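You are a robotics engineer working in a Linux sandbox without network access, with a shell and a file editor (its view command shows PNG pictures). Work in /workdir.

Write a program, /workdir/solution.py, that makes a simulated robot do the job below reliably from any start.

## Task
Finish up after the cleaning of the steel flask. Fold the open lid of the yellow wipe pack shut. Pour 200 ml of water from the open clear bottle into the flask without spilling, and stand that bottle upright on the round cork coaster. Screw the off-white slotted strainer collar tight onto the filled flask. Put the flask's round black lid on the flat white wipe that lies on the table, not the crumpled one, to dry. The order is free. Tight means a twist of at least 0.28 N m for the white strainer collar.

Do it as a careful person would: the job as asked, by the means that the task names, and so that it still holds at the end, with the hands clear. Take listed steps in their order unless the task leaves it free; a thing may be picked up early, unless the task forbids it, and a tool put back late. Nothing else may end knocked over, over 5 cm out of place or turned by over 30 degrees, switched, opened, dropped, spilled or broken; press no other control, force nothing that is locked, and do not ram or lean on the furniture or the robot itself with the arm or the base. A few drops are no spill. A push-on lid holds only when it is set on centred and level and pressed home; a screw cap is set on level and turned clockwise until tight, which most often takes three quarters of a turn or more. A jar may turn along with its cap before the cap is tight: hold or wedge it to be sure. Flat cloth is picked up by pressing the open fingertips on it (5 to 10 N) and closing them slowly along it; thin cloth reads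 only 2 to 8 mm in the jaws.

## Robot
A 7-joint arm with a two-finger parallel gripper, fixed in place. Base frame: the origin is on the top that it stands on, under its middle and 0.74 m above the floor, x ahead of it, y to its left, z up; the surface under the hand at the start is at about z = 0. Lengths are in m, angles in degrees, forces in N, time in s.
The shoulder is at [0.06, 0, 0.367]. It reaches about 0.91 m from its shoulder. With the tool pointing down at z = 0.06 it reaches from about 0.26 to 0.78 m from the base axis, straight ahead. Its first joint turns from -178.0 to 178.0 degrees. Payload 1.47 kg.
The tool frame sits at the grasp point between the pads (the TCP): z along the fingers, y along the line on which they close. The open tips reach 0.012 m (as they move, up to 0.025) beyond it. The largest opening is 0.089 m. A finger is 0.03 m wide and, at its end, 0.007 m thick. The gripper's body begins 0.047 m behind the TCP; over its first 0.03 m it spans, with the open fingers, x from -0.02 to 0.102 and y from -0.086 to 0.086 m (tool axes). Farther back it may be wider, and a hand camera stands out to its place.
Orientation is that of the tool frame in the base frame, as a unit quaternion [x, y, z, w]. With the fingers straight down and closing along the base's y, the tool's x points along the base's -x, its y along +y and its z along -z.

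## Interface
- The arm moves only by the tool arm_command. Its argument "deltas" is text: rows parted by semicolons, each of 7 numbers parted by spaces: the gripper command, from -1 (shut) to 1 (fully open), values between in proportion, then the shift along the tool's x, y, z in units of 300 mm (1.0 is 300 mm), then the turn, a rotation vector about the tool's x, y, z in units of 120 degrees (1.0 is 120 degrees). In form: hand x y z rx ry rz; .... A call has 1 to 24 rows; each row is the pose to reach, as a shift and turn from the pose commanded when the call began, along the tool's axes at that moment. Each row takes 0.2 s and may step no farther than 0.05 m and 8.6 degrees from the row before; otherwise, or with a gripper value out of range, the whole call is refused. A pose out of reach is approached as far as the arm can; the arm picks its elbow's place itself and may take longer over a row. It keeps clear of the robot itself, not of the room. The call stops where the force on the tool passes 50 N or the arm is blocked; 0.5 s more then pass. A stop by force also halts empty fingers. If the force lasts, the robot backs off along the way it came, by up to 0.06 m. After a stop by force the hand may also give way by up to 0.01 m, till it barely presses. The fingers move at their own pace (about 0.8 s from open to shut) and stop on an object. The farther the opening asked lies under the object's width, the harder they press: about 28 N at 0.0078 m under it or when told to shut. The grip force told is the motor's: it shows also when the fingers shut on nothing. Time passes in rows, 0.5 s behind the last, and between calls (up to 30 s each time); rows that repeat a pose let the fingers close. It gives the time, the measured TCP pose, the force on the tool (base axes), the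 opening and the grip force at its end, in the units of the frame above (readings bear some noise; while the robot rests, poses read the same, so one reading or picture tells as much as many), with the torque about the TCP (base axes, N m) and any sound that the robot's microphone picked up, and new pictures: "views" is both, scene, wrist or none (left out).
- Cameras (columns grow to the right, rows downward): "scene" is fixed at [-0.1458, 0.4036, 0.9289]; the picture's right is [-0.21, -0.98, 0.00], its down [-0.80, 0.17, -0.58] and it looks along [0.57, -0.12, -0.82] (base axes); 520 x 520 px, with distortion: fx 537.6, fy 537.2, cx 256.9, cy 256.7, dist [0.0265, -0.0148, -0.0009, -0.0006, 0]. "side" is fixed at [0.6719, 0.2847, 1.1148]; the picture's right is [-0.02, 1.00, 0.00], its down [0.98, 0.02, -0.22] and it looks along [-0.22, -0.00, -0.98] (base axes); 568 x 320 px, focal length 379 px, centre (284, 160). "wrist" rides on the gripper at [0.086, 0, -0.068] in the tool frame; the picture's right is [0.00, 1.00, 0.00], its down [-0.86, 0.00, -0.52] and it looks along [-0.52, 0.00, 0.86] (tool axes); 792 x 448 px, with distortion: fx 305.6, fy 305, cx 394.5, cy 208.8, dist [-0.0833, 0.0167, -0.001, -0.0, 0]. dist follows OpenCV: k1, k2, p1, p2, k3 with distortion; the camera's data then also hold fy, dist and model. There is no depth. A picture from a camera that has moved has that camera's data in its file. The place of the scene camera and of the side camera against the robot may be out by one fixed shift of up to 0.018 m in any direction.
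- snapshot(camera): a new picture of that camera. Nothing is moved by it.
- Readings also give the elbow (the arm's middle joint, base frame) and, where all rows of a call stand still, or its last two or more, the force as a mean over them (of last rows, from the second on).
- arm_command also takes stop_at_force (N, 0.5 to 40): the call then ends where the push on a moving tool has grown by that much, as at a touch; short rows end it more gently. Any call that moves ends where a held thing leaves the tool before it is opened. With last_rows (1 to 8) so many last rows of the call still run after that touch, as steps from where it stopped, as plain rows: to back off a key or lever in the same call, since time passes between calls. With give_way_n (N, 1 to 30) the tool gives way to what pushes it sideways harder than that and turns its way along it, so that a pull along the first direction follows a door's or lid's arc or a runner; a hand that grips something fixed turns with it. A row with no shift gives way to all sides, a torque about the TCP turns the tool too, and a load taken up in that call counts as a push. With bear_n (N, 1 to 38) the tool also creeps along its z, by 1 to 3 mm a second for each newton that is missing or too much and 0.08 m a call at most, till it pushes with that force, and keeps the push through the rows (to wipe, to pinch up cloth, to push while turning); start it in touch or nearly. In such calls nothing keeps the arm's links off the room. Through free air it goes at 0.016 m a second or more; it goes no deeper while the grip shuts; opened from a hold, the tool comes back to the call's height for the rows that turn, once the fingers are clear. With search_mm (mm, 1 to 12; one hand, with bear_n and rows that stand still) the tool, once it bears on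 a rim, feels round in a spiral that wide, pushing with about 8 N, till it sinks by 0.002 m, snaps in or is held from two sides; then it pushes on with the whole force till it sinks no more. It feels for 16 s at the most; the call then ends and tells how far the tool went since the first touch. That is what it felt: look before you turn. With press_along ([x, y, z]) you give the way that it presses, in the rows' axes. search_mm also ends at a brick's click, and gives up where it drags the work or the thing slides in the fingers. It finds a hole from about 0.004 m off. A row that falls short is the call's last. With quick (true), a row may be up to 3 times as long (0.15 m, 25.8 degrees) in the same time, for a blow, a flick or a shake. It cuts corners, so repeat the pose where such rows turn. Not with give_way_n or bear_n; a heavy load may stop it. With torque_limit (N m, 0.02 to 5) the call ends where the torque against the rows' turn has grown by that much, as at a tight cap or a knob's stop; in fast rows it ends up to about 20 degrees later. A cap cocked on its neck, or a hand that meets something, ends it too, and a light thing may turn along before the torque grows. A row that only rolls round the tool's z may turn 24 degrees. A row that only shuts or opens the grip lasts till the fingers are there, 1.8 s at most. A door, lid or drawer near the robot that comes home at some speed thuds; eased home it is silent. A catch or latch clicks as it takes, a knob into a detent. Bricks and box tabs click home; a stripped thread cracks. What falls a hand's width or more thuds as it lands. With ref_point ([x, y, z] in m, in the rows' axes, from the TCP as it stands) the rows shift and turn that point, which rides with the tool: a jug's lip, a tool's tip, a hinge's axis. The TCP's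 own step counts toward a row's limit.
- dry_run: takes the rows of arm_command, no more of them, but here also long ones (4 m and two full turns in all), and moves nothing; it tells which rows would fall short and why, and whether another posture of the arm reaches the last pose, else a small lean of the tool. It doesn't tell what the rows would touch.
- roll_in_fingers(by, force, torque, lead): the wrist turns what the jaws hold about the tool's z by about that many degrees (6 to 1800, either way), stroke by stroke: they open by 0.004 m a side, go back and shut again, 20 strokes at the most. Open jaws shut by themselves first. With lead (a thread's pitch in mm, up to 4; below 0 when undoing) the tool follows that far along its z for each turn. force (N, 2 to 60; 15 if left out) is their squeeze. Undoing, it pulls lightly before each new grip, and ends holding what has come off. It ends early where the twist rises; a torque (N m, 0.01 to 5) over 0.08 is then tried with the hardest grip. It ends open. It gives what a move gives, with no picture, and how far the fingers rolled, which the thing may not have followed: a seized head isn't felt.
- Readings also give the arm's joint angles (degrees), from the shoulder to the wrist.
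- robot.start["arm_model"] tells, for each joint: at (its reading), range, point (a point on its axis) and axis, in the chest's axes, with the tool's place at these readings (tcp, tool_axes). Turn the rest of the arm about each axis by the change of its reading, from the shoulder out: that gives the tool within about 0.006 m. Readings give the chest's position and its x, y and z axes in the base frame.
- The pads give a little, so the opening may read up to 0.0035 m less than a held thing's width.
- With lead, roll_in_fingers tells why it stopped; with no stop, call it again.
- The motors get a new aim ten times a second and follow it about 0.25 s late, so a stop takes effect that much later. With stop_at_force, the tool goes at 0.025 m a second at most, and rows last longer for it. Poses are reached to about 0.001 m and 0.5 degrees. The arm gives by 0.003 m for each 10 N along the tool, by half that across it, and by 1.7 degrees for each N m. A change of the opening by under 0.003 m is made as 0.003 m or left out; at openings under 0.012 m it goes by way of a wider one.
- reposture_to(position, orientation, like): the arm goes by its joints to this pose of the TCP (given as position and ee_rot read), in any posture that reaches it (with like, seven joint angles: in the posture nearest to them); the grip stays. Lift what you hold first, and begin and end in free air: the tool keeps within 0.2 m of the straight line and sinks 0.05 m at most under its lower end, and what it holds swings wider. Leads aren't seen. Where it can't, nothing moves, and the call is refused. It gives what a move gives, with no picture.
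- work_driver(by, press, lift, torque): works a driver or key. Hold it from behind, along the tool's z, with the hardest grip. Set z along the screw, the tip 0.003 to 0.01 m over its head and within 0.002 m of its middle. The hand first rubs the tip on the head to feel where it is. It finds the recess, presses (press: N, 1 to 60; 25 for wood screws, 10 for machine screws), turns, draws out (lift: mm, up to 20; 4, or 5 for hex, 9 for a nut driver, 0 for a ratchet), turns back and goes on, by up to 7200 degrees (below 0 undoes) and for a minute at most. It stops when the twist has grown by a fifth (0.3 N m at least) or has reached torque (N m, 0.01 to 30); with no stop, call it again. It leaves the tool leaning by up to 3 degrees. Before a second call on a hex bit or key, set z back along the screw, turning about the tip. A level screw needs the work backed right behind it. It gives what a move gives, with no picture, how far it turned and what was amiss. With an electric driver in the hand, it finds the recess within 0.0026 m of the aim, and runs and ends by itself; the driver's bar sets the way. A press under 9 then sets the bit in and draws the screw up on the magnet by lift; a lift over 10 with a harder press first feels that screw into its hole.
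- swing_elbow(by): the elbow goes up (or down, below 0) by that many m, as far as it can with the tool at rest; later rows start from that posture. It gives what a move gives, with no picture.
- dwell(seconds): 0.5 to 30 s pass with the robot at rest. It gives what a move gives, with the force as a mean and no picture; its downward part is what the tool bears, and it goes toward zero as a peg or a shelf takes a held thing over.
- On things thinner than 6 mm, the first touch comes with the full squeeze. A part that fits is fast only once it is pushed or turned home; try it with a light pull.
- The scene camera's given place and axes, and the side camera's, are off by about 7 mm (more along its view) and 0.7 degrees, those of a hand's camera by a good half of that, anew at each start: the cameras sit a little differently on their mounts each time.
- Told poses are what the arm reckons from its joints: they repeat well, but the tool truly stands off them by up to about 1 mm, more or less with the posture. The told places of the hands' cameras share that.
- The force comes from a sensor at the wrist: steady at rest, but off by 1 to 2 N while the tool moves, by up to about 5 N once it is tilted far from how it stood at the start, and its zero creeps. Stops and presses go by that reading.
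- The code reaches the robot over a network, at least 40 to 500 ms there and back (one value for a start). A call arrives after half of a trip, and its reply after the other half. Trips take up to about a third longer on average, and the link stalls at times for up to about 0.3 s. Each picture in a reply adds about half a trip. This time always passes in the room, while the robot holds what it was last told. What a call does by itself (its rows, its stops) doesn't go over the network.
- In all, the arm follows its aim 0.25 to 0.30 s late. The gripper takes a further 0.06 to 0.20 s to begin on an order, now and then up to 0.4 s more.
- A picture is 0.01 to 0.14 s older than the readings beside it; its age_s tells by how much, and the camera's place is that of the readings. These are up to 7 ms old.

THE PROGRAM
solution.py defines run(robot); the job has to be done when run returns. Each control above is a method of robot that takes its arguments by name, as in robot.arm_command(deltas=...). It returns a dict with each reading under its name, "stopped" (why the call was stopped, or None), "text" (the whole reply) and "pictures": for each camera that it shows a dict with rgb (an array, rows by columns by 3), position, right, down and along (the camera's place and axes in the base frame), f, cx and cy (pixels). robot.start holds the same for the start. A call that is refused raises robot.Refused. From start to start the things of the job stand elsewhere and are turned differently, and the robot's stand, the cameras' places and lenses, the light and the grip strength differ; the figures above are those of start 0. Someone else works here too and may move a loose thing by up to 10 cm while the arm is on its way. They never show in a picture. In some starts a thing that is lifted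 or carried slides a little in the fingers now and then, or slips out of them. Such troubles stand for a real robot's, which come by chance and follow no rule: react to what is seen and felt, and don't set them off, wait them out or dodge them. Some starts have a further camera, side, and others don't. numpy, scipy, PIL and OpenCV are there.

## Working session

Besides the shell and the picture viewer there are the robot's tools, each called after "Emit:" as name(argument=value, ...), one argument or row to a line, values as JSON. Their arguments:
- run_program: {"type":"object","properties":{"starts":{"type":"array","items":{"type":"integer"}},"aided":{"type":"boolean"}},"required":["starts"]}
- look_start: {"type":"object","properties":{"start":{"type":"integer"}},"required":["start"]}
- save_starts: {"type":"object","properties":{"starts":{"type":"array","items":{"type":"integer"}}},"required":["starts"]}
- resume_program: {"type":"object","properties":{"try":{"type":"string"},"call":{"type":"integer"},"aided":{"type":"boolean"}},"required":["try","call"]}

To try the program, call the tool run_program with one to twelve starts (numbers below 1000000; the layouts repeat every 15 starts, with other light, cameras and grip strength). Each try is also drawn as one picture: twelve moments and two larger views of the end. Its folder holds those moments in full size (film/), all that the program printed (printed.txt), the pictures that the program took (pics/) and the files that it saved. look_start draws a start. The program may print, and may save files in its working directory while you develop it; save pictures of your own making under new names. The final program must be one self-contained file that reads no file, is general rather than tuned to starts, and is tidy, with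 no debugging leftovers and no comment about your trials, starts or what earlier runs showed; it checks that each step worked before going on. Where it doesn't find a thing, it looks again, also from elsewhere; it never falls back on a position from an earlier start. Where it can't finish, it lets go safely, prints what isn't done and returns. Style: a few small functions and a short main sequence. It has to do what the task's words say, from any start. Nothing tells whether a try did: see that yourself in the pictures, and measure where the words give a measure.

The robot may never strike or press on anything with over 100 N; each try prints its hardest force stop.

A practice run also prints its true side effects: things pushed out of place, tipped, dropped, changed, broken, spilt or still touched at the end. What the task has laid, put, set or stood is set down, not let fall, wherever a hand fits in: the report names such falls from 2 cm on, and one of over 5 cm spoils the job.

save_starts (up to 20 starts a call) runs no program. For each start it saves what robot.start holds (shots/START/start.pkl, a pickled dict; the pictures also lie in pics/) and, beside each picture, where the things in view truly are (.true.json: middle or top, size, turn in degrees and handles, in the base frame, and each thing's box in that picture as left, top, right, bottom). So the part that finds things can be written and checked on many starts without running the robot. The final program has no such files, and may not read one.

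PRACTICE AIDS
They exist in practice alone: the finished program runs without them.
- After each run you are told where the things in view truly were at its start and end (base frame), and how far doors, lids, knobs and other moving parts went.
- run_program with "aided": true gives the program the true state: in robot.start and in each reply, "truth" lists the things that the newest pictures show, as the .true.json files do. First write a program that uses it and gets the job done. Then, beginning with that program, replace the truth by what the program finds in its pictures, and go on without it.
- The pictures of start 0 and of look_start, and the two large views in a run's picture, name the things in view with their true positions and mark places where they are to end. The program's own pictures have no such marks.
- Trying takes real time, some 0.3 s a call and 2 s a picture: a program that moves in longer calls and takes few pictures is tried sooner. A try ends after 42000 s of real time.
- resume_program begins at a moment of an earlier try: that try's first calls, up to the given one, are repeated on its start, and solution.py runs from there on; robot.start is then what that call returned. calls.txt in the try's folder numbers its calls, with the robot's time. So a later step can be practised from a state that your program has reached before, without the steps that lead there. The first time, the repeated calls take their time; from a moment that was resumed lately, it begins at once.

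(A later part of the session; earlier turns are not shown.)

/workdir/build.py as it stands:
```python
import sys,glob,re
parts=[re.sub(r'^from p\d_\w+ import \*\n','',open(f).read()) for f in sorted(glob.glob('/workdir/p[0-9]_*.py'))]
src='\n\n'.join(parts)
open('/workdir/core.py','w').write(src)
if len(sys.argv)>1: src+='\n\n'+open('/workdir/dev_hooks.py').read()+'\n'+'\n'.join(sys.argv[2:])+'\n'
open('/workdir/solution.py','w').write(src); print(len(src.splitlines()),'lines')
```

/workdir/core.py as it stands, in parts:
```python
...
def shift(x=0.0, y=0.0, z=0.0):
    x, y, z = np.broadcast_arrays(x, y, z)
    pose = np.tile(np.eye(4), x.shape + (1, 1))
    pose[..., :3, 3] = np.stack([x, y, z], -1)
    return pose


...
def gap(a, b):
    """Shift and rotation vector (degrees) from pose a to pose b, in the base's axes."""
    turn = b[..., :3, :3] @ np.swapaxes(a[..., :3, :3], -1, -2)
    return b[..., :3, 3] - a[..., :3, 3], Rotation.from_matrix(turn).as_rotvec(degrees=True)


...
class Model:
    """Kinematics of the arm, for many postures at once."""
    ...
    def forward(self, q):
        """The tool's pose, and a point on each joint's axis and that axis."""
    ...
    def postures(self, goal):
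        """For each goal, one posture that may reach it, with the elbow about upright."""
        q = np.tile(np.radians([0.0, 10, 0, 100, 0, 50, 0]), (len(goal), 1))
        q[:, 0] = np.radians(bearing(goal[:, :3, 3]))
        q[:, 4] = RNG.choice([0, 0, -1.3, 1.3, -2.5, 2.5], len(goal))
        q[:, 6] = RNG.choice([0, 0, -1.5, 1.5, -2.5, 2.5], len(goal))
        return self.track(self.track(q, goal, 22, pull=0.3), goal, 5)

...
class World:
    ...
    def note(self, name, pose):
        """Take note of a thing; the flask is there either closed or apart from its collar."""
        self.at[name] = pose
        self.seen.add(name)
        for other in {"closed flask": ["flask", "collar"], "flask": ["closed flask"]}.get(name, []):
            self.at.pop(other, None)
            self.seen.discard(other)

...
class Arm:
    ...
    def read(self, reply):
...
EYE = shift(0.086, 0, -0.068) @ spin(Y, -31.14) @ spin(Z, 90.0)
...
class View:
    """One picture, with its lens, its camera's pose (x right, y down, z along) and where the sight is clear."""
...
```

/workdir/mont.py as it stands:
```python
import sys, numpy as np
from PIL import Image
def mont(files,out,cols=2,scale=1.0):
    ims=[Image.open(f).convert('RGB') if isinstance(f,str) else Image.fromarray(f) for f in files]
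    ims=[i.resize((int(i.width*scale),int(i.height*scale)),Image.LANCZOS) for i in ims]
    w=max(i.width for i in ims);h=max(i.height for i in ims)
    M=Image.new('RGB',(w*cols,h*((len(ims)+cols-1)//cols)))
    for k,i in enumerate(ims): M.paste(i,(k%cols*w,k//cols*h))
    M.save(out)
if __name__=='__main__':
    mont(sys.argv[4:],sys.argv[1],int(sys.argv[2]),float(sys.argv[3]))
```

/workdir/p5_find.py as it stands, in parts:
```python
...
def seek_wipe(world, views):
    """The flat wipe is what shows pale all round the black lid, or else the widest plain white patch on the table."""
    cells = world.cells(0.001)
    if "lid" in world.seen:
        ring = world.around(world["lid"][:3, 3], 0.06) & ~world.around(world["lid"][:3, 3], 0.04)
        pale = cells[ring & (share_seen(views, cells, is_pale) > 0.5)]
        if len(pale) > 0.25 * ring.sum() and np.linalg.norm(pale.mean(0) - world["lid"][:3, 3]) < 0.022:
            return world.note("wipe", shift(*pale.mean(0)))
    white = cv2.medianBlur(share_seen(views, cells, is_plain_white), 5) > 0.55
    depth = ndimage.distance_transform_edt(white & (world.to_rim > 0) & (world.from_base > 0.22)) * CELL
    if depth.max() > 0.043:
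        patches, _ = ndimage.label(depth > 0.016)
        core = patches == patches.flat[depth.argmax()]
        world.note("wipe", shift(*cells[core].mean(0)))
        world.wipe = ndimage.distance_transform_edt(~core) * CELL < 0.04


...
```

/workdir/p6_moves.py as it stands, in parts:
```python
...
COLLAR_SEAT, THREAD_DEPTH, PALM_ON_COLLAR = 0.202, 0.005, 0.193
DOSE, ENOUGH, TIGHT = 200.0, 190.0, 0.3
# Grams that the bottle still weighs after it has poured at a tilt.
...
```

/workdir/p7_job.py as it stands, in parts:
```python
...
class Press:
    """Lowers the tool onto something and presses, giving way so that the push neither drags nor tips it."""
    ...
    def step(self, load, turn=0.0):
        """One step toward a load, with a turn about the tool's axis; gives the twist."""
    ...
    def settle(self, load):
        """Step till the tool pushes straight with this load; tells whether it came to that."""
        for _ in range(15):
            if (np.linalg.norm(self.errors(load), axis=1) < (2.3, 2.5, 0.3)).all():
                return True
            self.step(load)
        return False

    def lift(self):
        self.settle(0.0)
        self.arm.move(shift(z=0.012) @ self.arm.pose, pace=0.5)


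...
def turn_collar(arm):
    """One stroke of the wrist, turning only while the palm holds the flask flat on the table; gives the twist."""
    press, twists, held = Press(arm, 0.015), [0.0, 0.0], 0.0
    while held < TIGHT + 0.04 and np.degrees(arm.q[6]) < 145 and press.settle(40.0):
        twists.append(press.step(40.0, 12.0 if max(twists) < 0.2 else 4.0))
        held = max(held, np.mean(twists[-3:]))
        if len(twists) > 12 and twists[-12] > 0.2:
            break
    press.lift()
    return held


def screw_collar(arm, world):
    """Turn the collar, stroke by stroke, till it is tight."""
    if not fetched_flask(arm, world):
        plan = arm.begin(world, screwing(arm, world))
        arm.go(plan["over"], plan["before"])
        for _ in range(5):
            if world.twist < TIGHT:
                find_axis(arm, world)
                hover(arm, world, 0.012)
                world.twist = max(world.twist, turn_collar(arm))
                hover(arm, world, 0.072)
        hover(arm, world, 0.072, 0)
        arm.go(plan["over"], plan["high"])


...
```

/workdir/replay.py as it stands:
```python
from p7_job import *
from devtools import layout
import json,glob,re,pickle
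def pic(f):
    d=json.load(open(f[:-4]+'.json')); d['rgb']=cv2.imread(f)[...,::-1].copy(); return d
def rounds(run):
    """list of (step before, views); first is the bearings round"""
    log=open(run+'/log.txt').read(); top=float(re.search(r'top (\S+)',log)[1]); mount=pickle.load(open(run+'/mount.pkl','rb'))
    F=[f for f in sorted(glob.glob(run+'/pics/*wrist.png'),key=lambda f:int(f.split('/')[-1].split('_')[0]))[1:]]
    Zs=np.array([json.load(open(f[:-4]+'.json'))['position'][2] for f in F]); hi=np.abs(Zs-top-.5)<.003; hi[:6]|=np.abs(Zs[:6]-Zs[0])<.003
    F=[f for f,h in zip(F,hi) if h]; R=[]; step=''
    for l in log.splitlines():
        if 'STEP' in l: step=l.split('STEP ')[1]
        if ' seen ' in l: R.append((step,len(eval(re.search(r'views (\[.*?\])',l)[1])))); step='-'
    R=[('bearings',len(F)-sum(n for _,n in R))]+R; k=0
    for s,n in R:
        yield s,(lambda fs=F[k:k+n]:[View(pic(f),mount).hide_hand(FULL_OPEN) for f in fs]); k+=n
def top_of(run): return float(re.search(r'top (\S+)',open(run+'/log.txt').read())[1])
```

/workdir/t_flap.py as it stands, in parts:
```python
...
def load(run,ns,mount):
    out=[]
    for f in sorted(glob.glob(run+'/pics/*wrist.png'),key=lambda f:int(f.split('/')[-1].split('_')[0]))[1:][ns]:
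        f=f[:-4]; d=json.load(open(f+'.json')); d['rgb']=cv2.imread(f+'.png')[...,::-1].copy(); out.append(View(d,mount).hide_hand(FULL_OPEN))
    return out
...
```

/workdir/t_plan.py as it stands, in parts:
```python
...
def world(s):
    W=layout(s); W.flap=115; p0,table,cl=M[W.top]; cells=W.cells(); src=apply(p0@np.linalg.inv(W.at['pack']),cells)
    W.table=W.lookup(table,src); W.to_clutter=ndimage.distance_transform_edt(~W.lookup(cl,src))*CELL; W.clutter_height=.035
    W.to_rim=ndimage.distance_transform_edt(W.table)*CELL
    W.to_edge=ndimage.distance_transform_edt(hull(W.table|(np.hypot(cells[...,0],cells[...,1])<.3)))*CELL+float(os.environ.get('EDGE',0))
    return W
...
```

```bash
cd /workdir && cat > t_107.py <<'E'
from replay import *
import mont
np.set_printoptions(suppress=True,precision=3,linewidth=160)
run='runs/032_start107/pics/'
m=Model(pickle.load(open('shots/2/start.pkl','rb')))
for n in (171,262,267,271,275,418,423,426,429):
    v=View(pic(run+'%03d_wrist.png'%n)); T=v.told@np.linalg.inv(EYE)
    Q=m.postures(np.tile(T,(60,1,1))); mv,t=gap(m.forward(Q)[0],T); ok=(np.linalg.norm(mv,axis=1)<1e-3)&(np.linalg.norm(t,axis=1)<.5)
    print(n,T[:3,3],T[:3,2],np.unique((np.degrees(Q[ok])/5).round()*5,axis=0)[:3].tolist())
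mont.mont([run+'%03d_wrist.png'%n for n in (262,267,271,275)],'v/107.png',2,.8)
E
python3 t_107.py
```

```text
171 [ 0.511 -0.016  0.387] [ 0.391 -0.876 -0.282] [[-75.0, -105.0, 80.0, 135.0, 45.0, 50.0, 45.0], [-65.0, -60.0, 80.0, 140.0, -25.0, 40.0, 95.0], [25.0, -5.0, 0.0, 135.0, -75.0, 85.0, 130.0]]
262 [ 0.5   -0.131  0.605] [-0.065 -0.923 -0.38 ] [[-105.0, -70.0, 60.0, 100.0, 10.0, 70.0, 5.0], [-95.0, -50.0, 70.0, 100.0, -15.0, 75.0, 25.0], [10.0, -0.0, 5.0, 95.0, -65.0, 105.0, 55.0]]
267 [ 0.511 -0.132  0.49 ] [-0.232 -0.914 -0.332] [[-125.0, -105.0, 50.0, 100.0, 40.0, 85.0, -30.0], [-0.0, 10.0, 15.0, 100.0, -65.0, 110.0, 45.0], [5.0, 10.0, 5.0, 100.0, -60.0, 110.0, 45.0]]
271 [ 0.511 -0.132  0.49 ] [-0.233 -0.914 -0.331] [[-125.0, -105.0, 50.0, 100.0, 40.0, 85.0, -30.0], [-0.0, 10.0, 15.0, 100.0, -65.0, 110.0, 45.0], [10.0, 10.0, 0.0, 100.0, -60.0, 105.0, 45.0]]
275 [ 0.509 -0.132  0.5  ] [-0.286 -0.913 -0.292] [[-120.0, -95.0, 60.0, 100.0, 25.0, 80.0, -30.0], [10.0, 15.0, 0.0, 95.0, -65.0, 110.0, 35.0], [10.0, 15.0, 5.0, 95.0, -65.0, 110.0, 35.0]]
418 [ 0.5   -0.128  0.604] [-0.072 -0.922 -0.381] [[-110.0, -75.0, 60.0, 100.0, 15.0, 75.0, 5.0], [-95.0, -55.0, 70.0, 100.0, -15.0, 75.0, 20.0], [10.0, -0.0, 5.0, 95.0, -65.0, 105.0, 55.0]]
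423 [ 0.511 -0.132  0.497] [-0.294 -0.902 -0.316] [[-120.0, -100.0, 60.0, 100.0, 30.0, 85.0, -30.0], [5.0, 15.0, 10.0, 95.0, -65.0, 115.0, 35.0], [10.0, 15.0, 0.0, 95.0, -60.0, 110.0, 35.0]]
426 [ 0.511 -0.131  0.496] [-0.296 -0.902 -0.313] [[-120.0, -100.0, 60.0, 100.0, 30.0, 85.0, -30.0], [5.0, 15.0, 10.0, 95.0, -65.0, 115.0, 35.0], [10.0, 15.0, 0.0, 95.0, -60.0, 110.0, 35.0]]
429 [ 0.511 -0.132  0.504] [-0.336 -0.898 -0.283] [[-120.0, -95.0, 60.0, 95.0, 25.0, 85.0, -35.0], [5.0, 15.0, 5.0, 90.0, -65.0, 115.0, 25.0], [10.0, 15.0, 0.0, 90.0, -65.0, 115.0, 25.0]]
```

View /workdir/v/107.png

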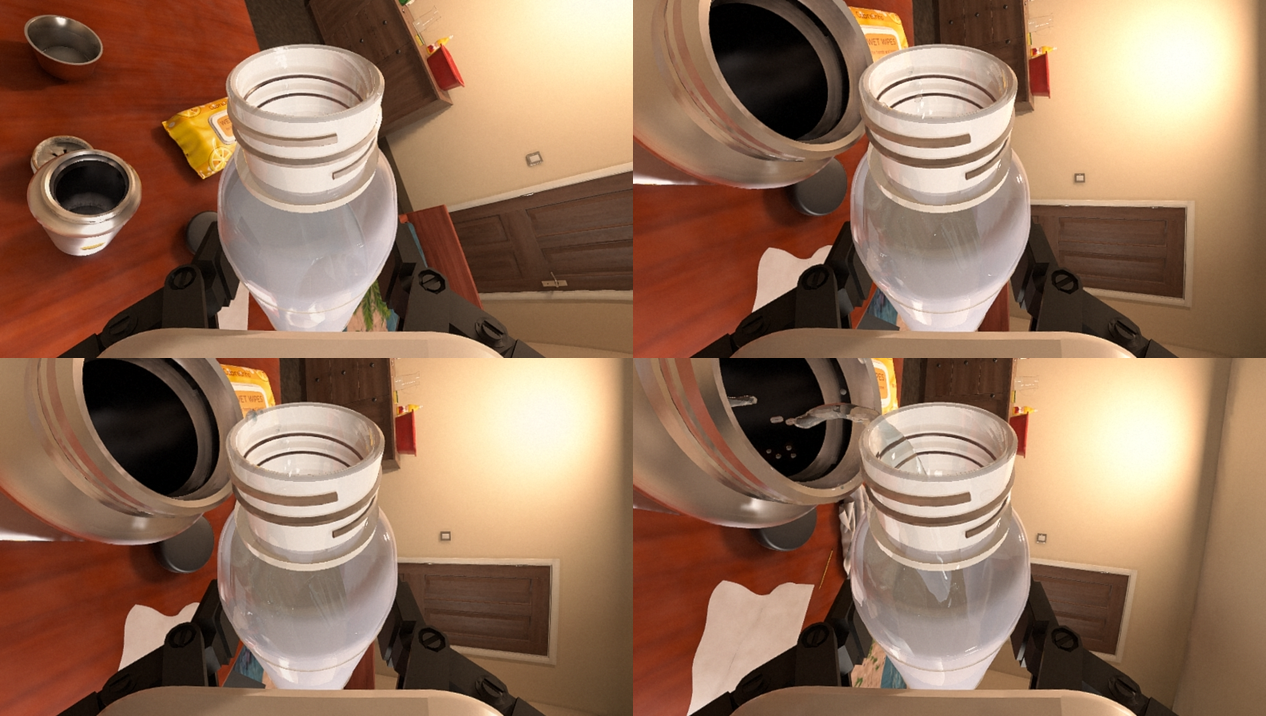

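View /workdir/runs/032_start110/film.png

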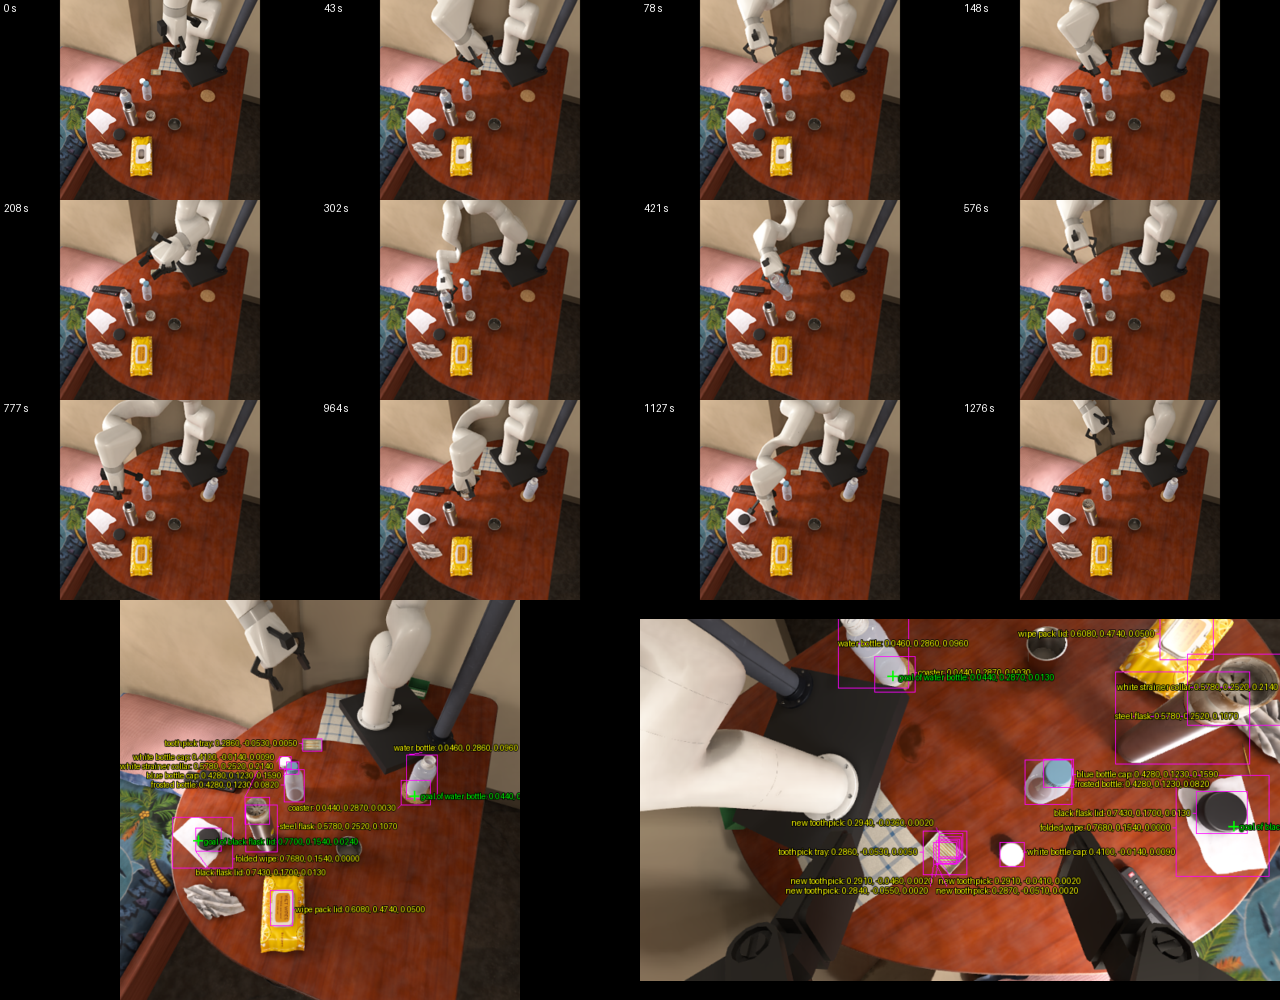

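```bash
cd /workdir && tail -12 runs/032_start106/calls.txt | tr '\n' ';'; for f in $(ls runs/032_start106/pics/*wrist.json | sort -t/ -k4 -n | tail -8); do python3 -c "
import json,sys;d=json.load(open('$f'));print('$f'[-15:],[round(x,3) for x in d['position']])"; done
```

```text
1281 1986.5 s snapshot;1282 1988.3 s reposture_to;1283 1993.3 s reposture_to;1284 1994.4 s arm_command;1285 1995.5 s dwell;1286 1995.6 s snapshot;1287 1998.0 s reposture_to;1288 1999.9 s reposture_to;1289 2002.5 s reposture_to;1290 2004.3 s arm_command;1291 2005.4 s dwell;1292 2005.5 s snapshot;1325_wrist.json [0.289, 0.339, 0.772]
1331_wrist.json [0.417, 0.526, 0.77]
1335_wrist.json [0.487, 0.347, 0.771]
1339_wrist.json [0.332, 0.298, 0.771]
1346_wrist.json [0.435, 0.115, 0.771]
1350_wrist.json [0.533, 0.229, 0.772]
1355_wrist.json [0.438, 0.053, 0.771]
1361_wrist.json [0.665, 0.085, 0.771]
```

View /workdir/runs/032_start106/film.png

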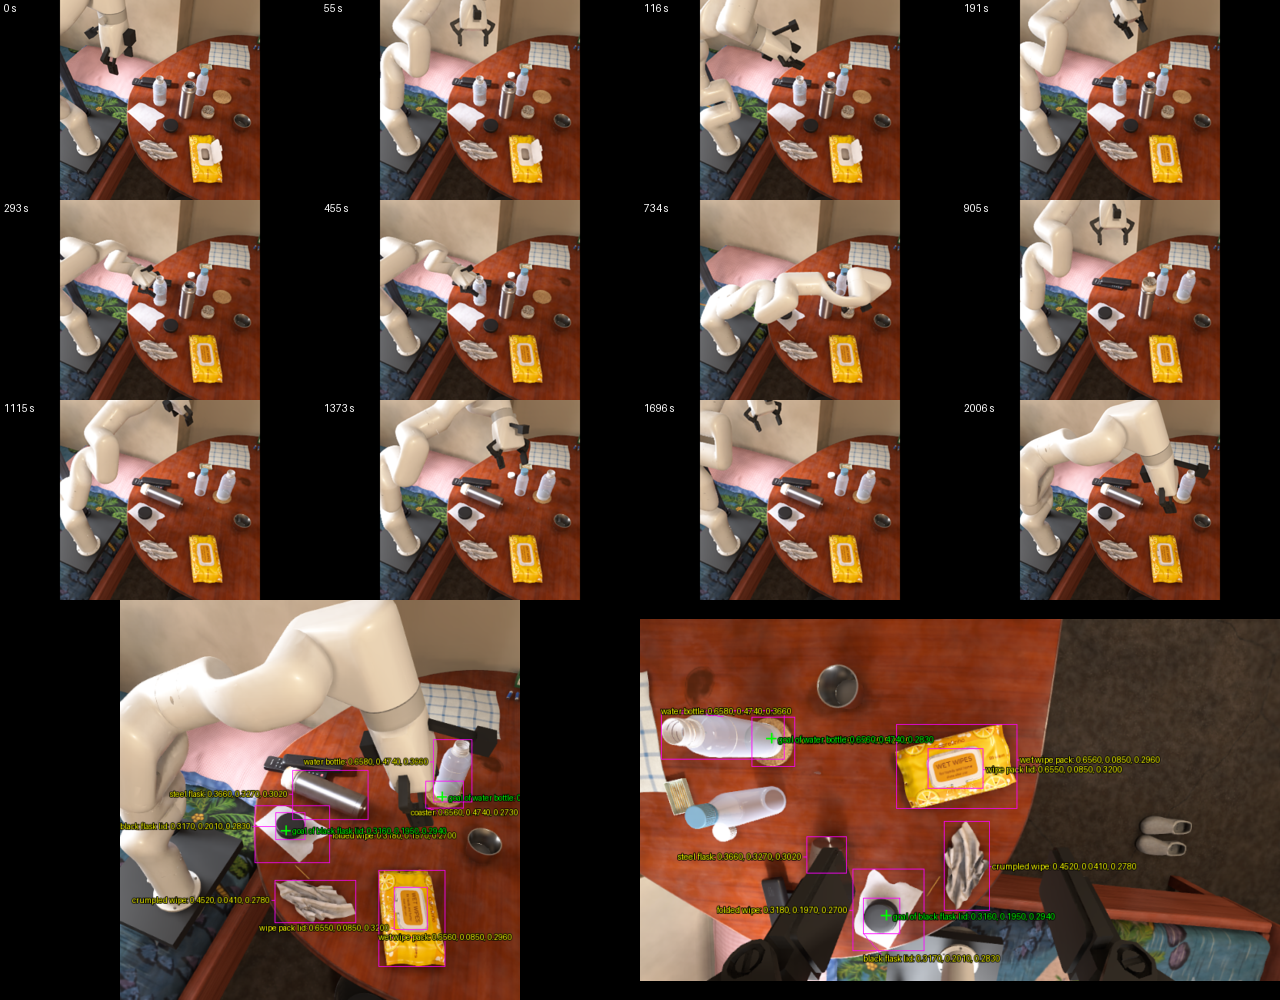

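```bash
cd /workdir && python3 - <<'E'
def sub(f,a,b):
    s=open(f).read(); assert s.count(a)==1,(f,a,s.count(a)); open(f,'w').write(s.replace(a,b))
s=open('p7_job.py').read()
a=s.index('    press, twists, held = Press(arm, 0.015)'); b=s.index('def screw_collar(')
s=s[:a]+'''    press, snug = Press(arm, 0.015), [0.0, 0.0]
    while len(snug) < 12 and np.mean(snug[-3:]) < TIGHT + 0.04 and np.degrees(arm.q[6]) < 145 and press.settle(PUSH):
        twist = press.step(PUSH, 4.0 if snug[-1] else 12.0)
        if twist > TIGHT / 2:
            snug.append(twist)
    press.lift()
    return np.mean(snug[-3:])


'''+s[b:]
s=s.replace("world.twist = max(world.twist, turn_collar(arm))","world.twist = turn_collar(arm)")
open('p7_job.py','w').write(s)
sub('p6_moves.py',"DOSE, ENOUGH, TIGHT = 200.0, 190.0, 0.3","DOSE, ENOUGH, TIGHT, PUSH = 200.0, 190.0, 0.3, 40.0")
sub('p5_find.py','''            return world.note("wipe", shift(*pale.mean(0)))
''','''            uncovered = world.at.get("wipe", shift(*pale.mean(0)))
            unmoved = np.linalg.norm(uncovered[:3, 3] - pale.mean(0)) < 0.025
            return world.note("wipe", uncovered if unmoved else shift(*pale.mean(0)))
''')
E
python3 build.py && python3 lint.py; python3 t_final.py 2>&1 | tail -12; python3 build.py dev; sed -n '/^class Press/,/^# ------.*steps of the job/p' p7_job.py
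```

```text
1425 lines
unused top run
unused def run
[ 0.58769819 -0.22493817  0.27      ]
0.2707
{'capped bottle': [0.773, 0.019], 'wipe': [0.435, -0.011], 'coaster': [0.9, -0.076], 'pack': [0.591, -0.33], 'lid': [0.503, -0.138], 'flask': [0.647, -0.049], 'collar': [0.734, -0.126], 'bottle': [0.581, 0.012], 'cup': [0.838, -0.252]} 115
["fold the wipe pack's lid shut", 'pour 200 ml into the flask', 'stand the bottle on the coaster', 'put the black lid on the flat wipe', 'set the collar on the flask', 'screw the collar tight']
2.235024725023412
2.5916657118389788 1.4277596727437072 [[ 0.46650672 -0.02936932  0.27      ]
 [ 0.46650672  0.03063068  0.27      ]
 [ 0.44650672 -0.00936932  0.27      ]
 [ 0.50650672  0.11063068  0.27      ]]
['pour 200 ml into the flask', 'stand the bottle on the coaster', 'set the collar on the flask', 'screw the collar tight']
0.43581366265111615
[0.00380701 0.00117956 0.        ]
1506 lines
class Press:
    """Lowers the tool onto something and presses, giving way so that the push neither drags nor tips it."""

    def __init__(self, arm, depth):
        self.arm = arm
        self.zero_force, self.zero_torque = arm.rest(1.0), arm.torque
        if not touch_down(arm, shift(z=-depth) @ arm.pose):
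            raise Trouble("felt nothing to press on")

    def errors(self, load):
        """The force beyond a straight push with this load, and the tipping torque."""
        force, torque = self.arm.force - self.zero_force, self.arm.torque - self.zero_torque
        return np.array([force * (X + Y), force * Z - load * Z, torque * (X + Y)])

    def step(self, load, turn=0.0):
        """One step toward a load, with a turn about the tool's axis; gives the twist."""
        arm, (sideways, excess, tipping) = self.arm, self.errors(load)
        give = arm.model.compliance(arm.q) @ np.append(0.5 * sideways + 0.9 * excess.clip(-12, 12), 0.5 * tipping)
        goal = spin(give[3:], 180 / np.pi) @ arm.pose @ spin(Z, turn)
        goal[:3, 3] = arm.pose[:3, 3] + give[:3]
        arm.send([between(arm.pose, goal, share) for share in (0.3, 0.7, 1.0, 1.0, 1.0)])
        return arm.torque[2] - self.zero_torque[2]

    def settle(self, load):
        """Step till the tool pushes straight with this load; tells whether it came to that."""
        for _ in range(15):
            if (np.linalg.norm(self.errors(load), axis=1) < (2.3, 2.5, 0.3)).all():
                return True
            self.step(load)
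        return False

    def lift(self):
        self.settle(0.0)
        self.arm.move(shift(z=0.012) @ self.arm.pose, pace=0.5)


# ---------------------------------------------------------------- the steps of the job
```

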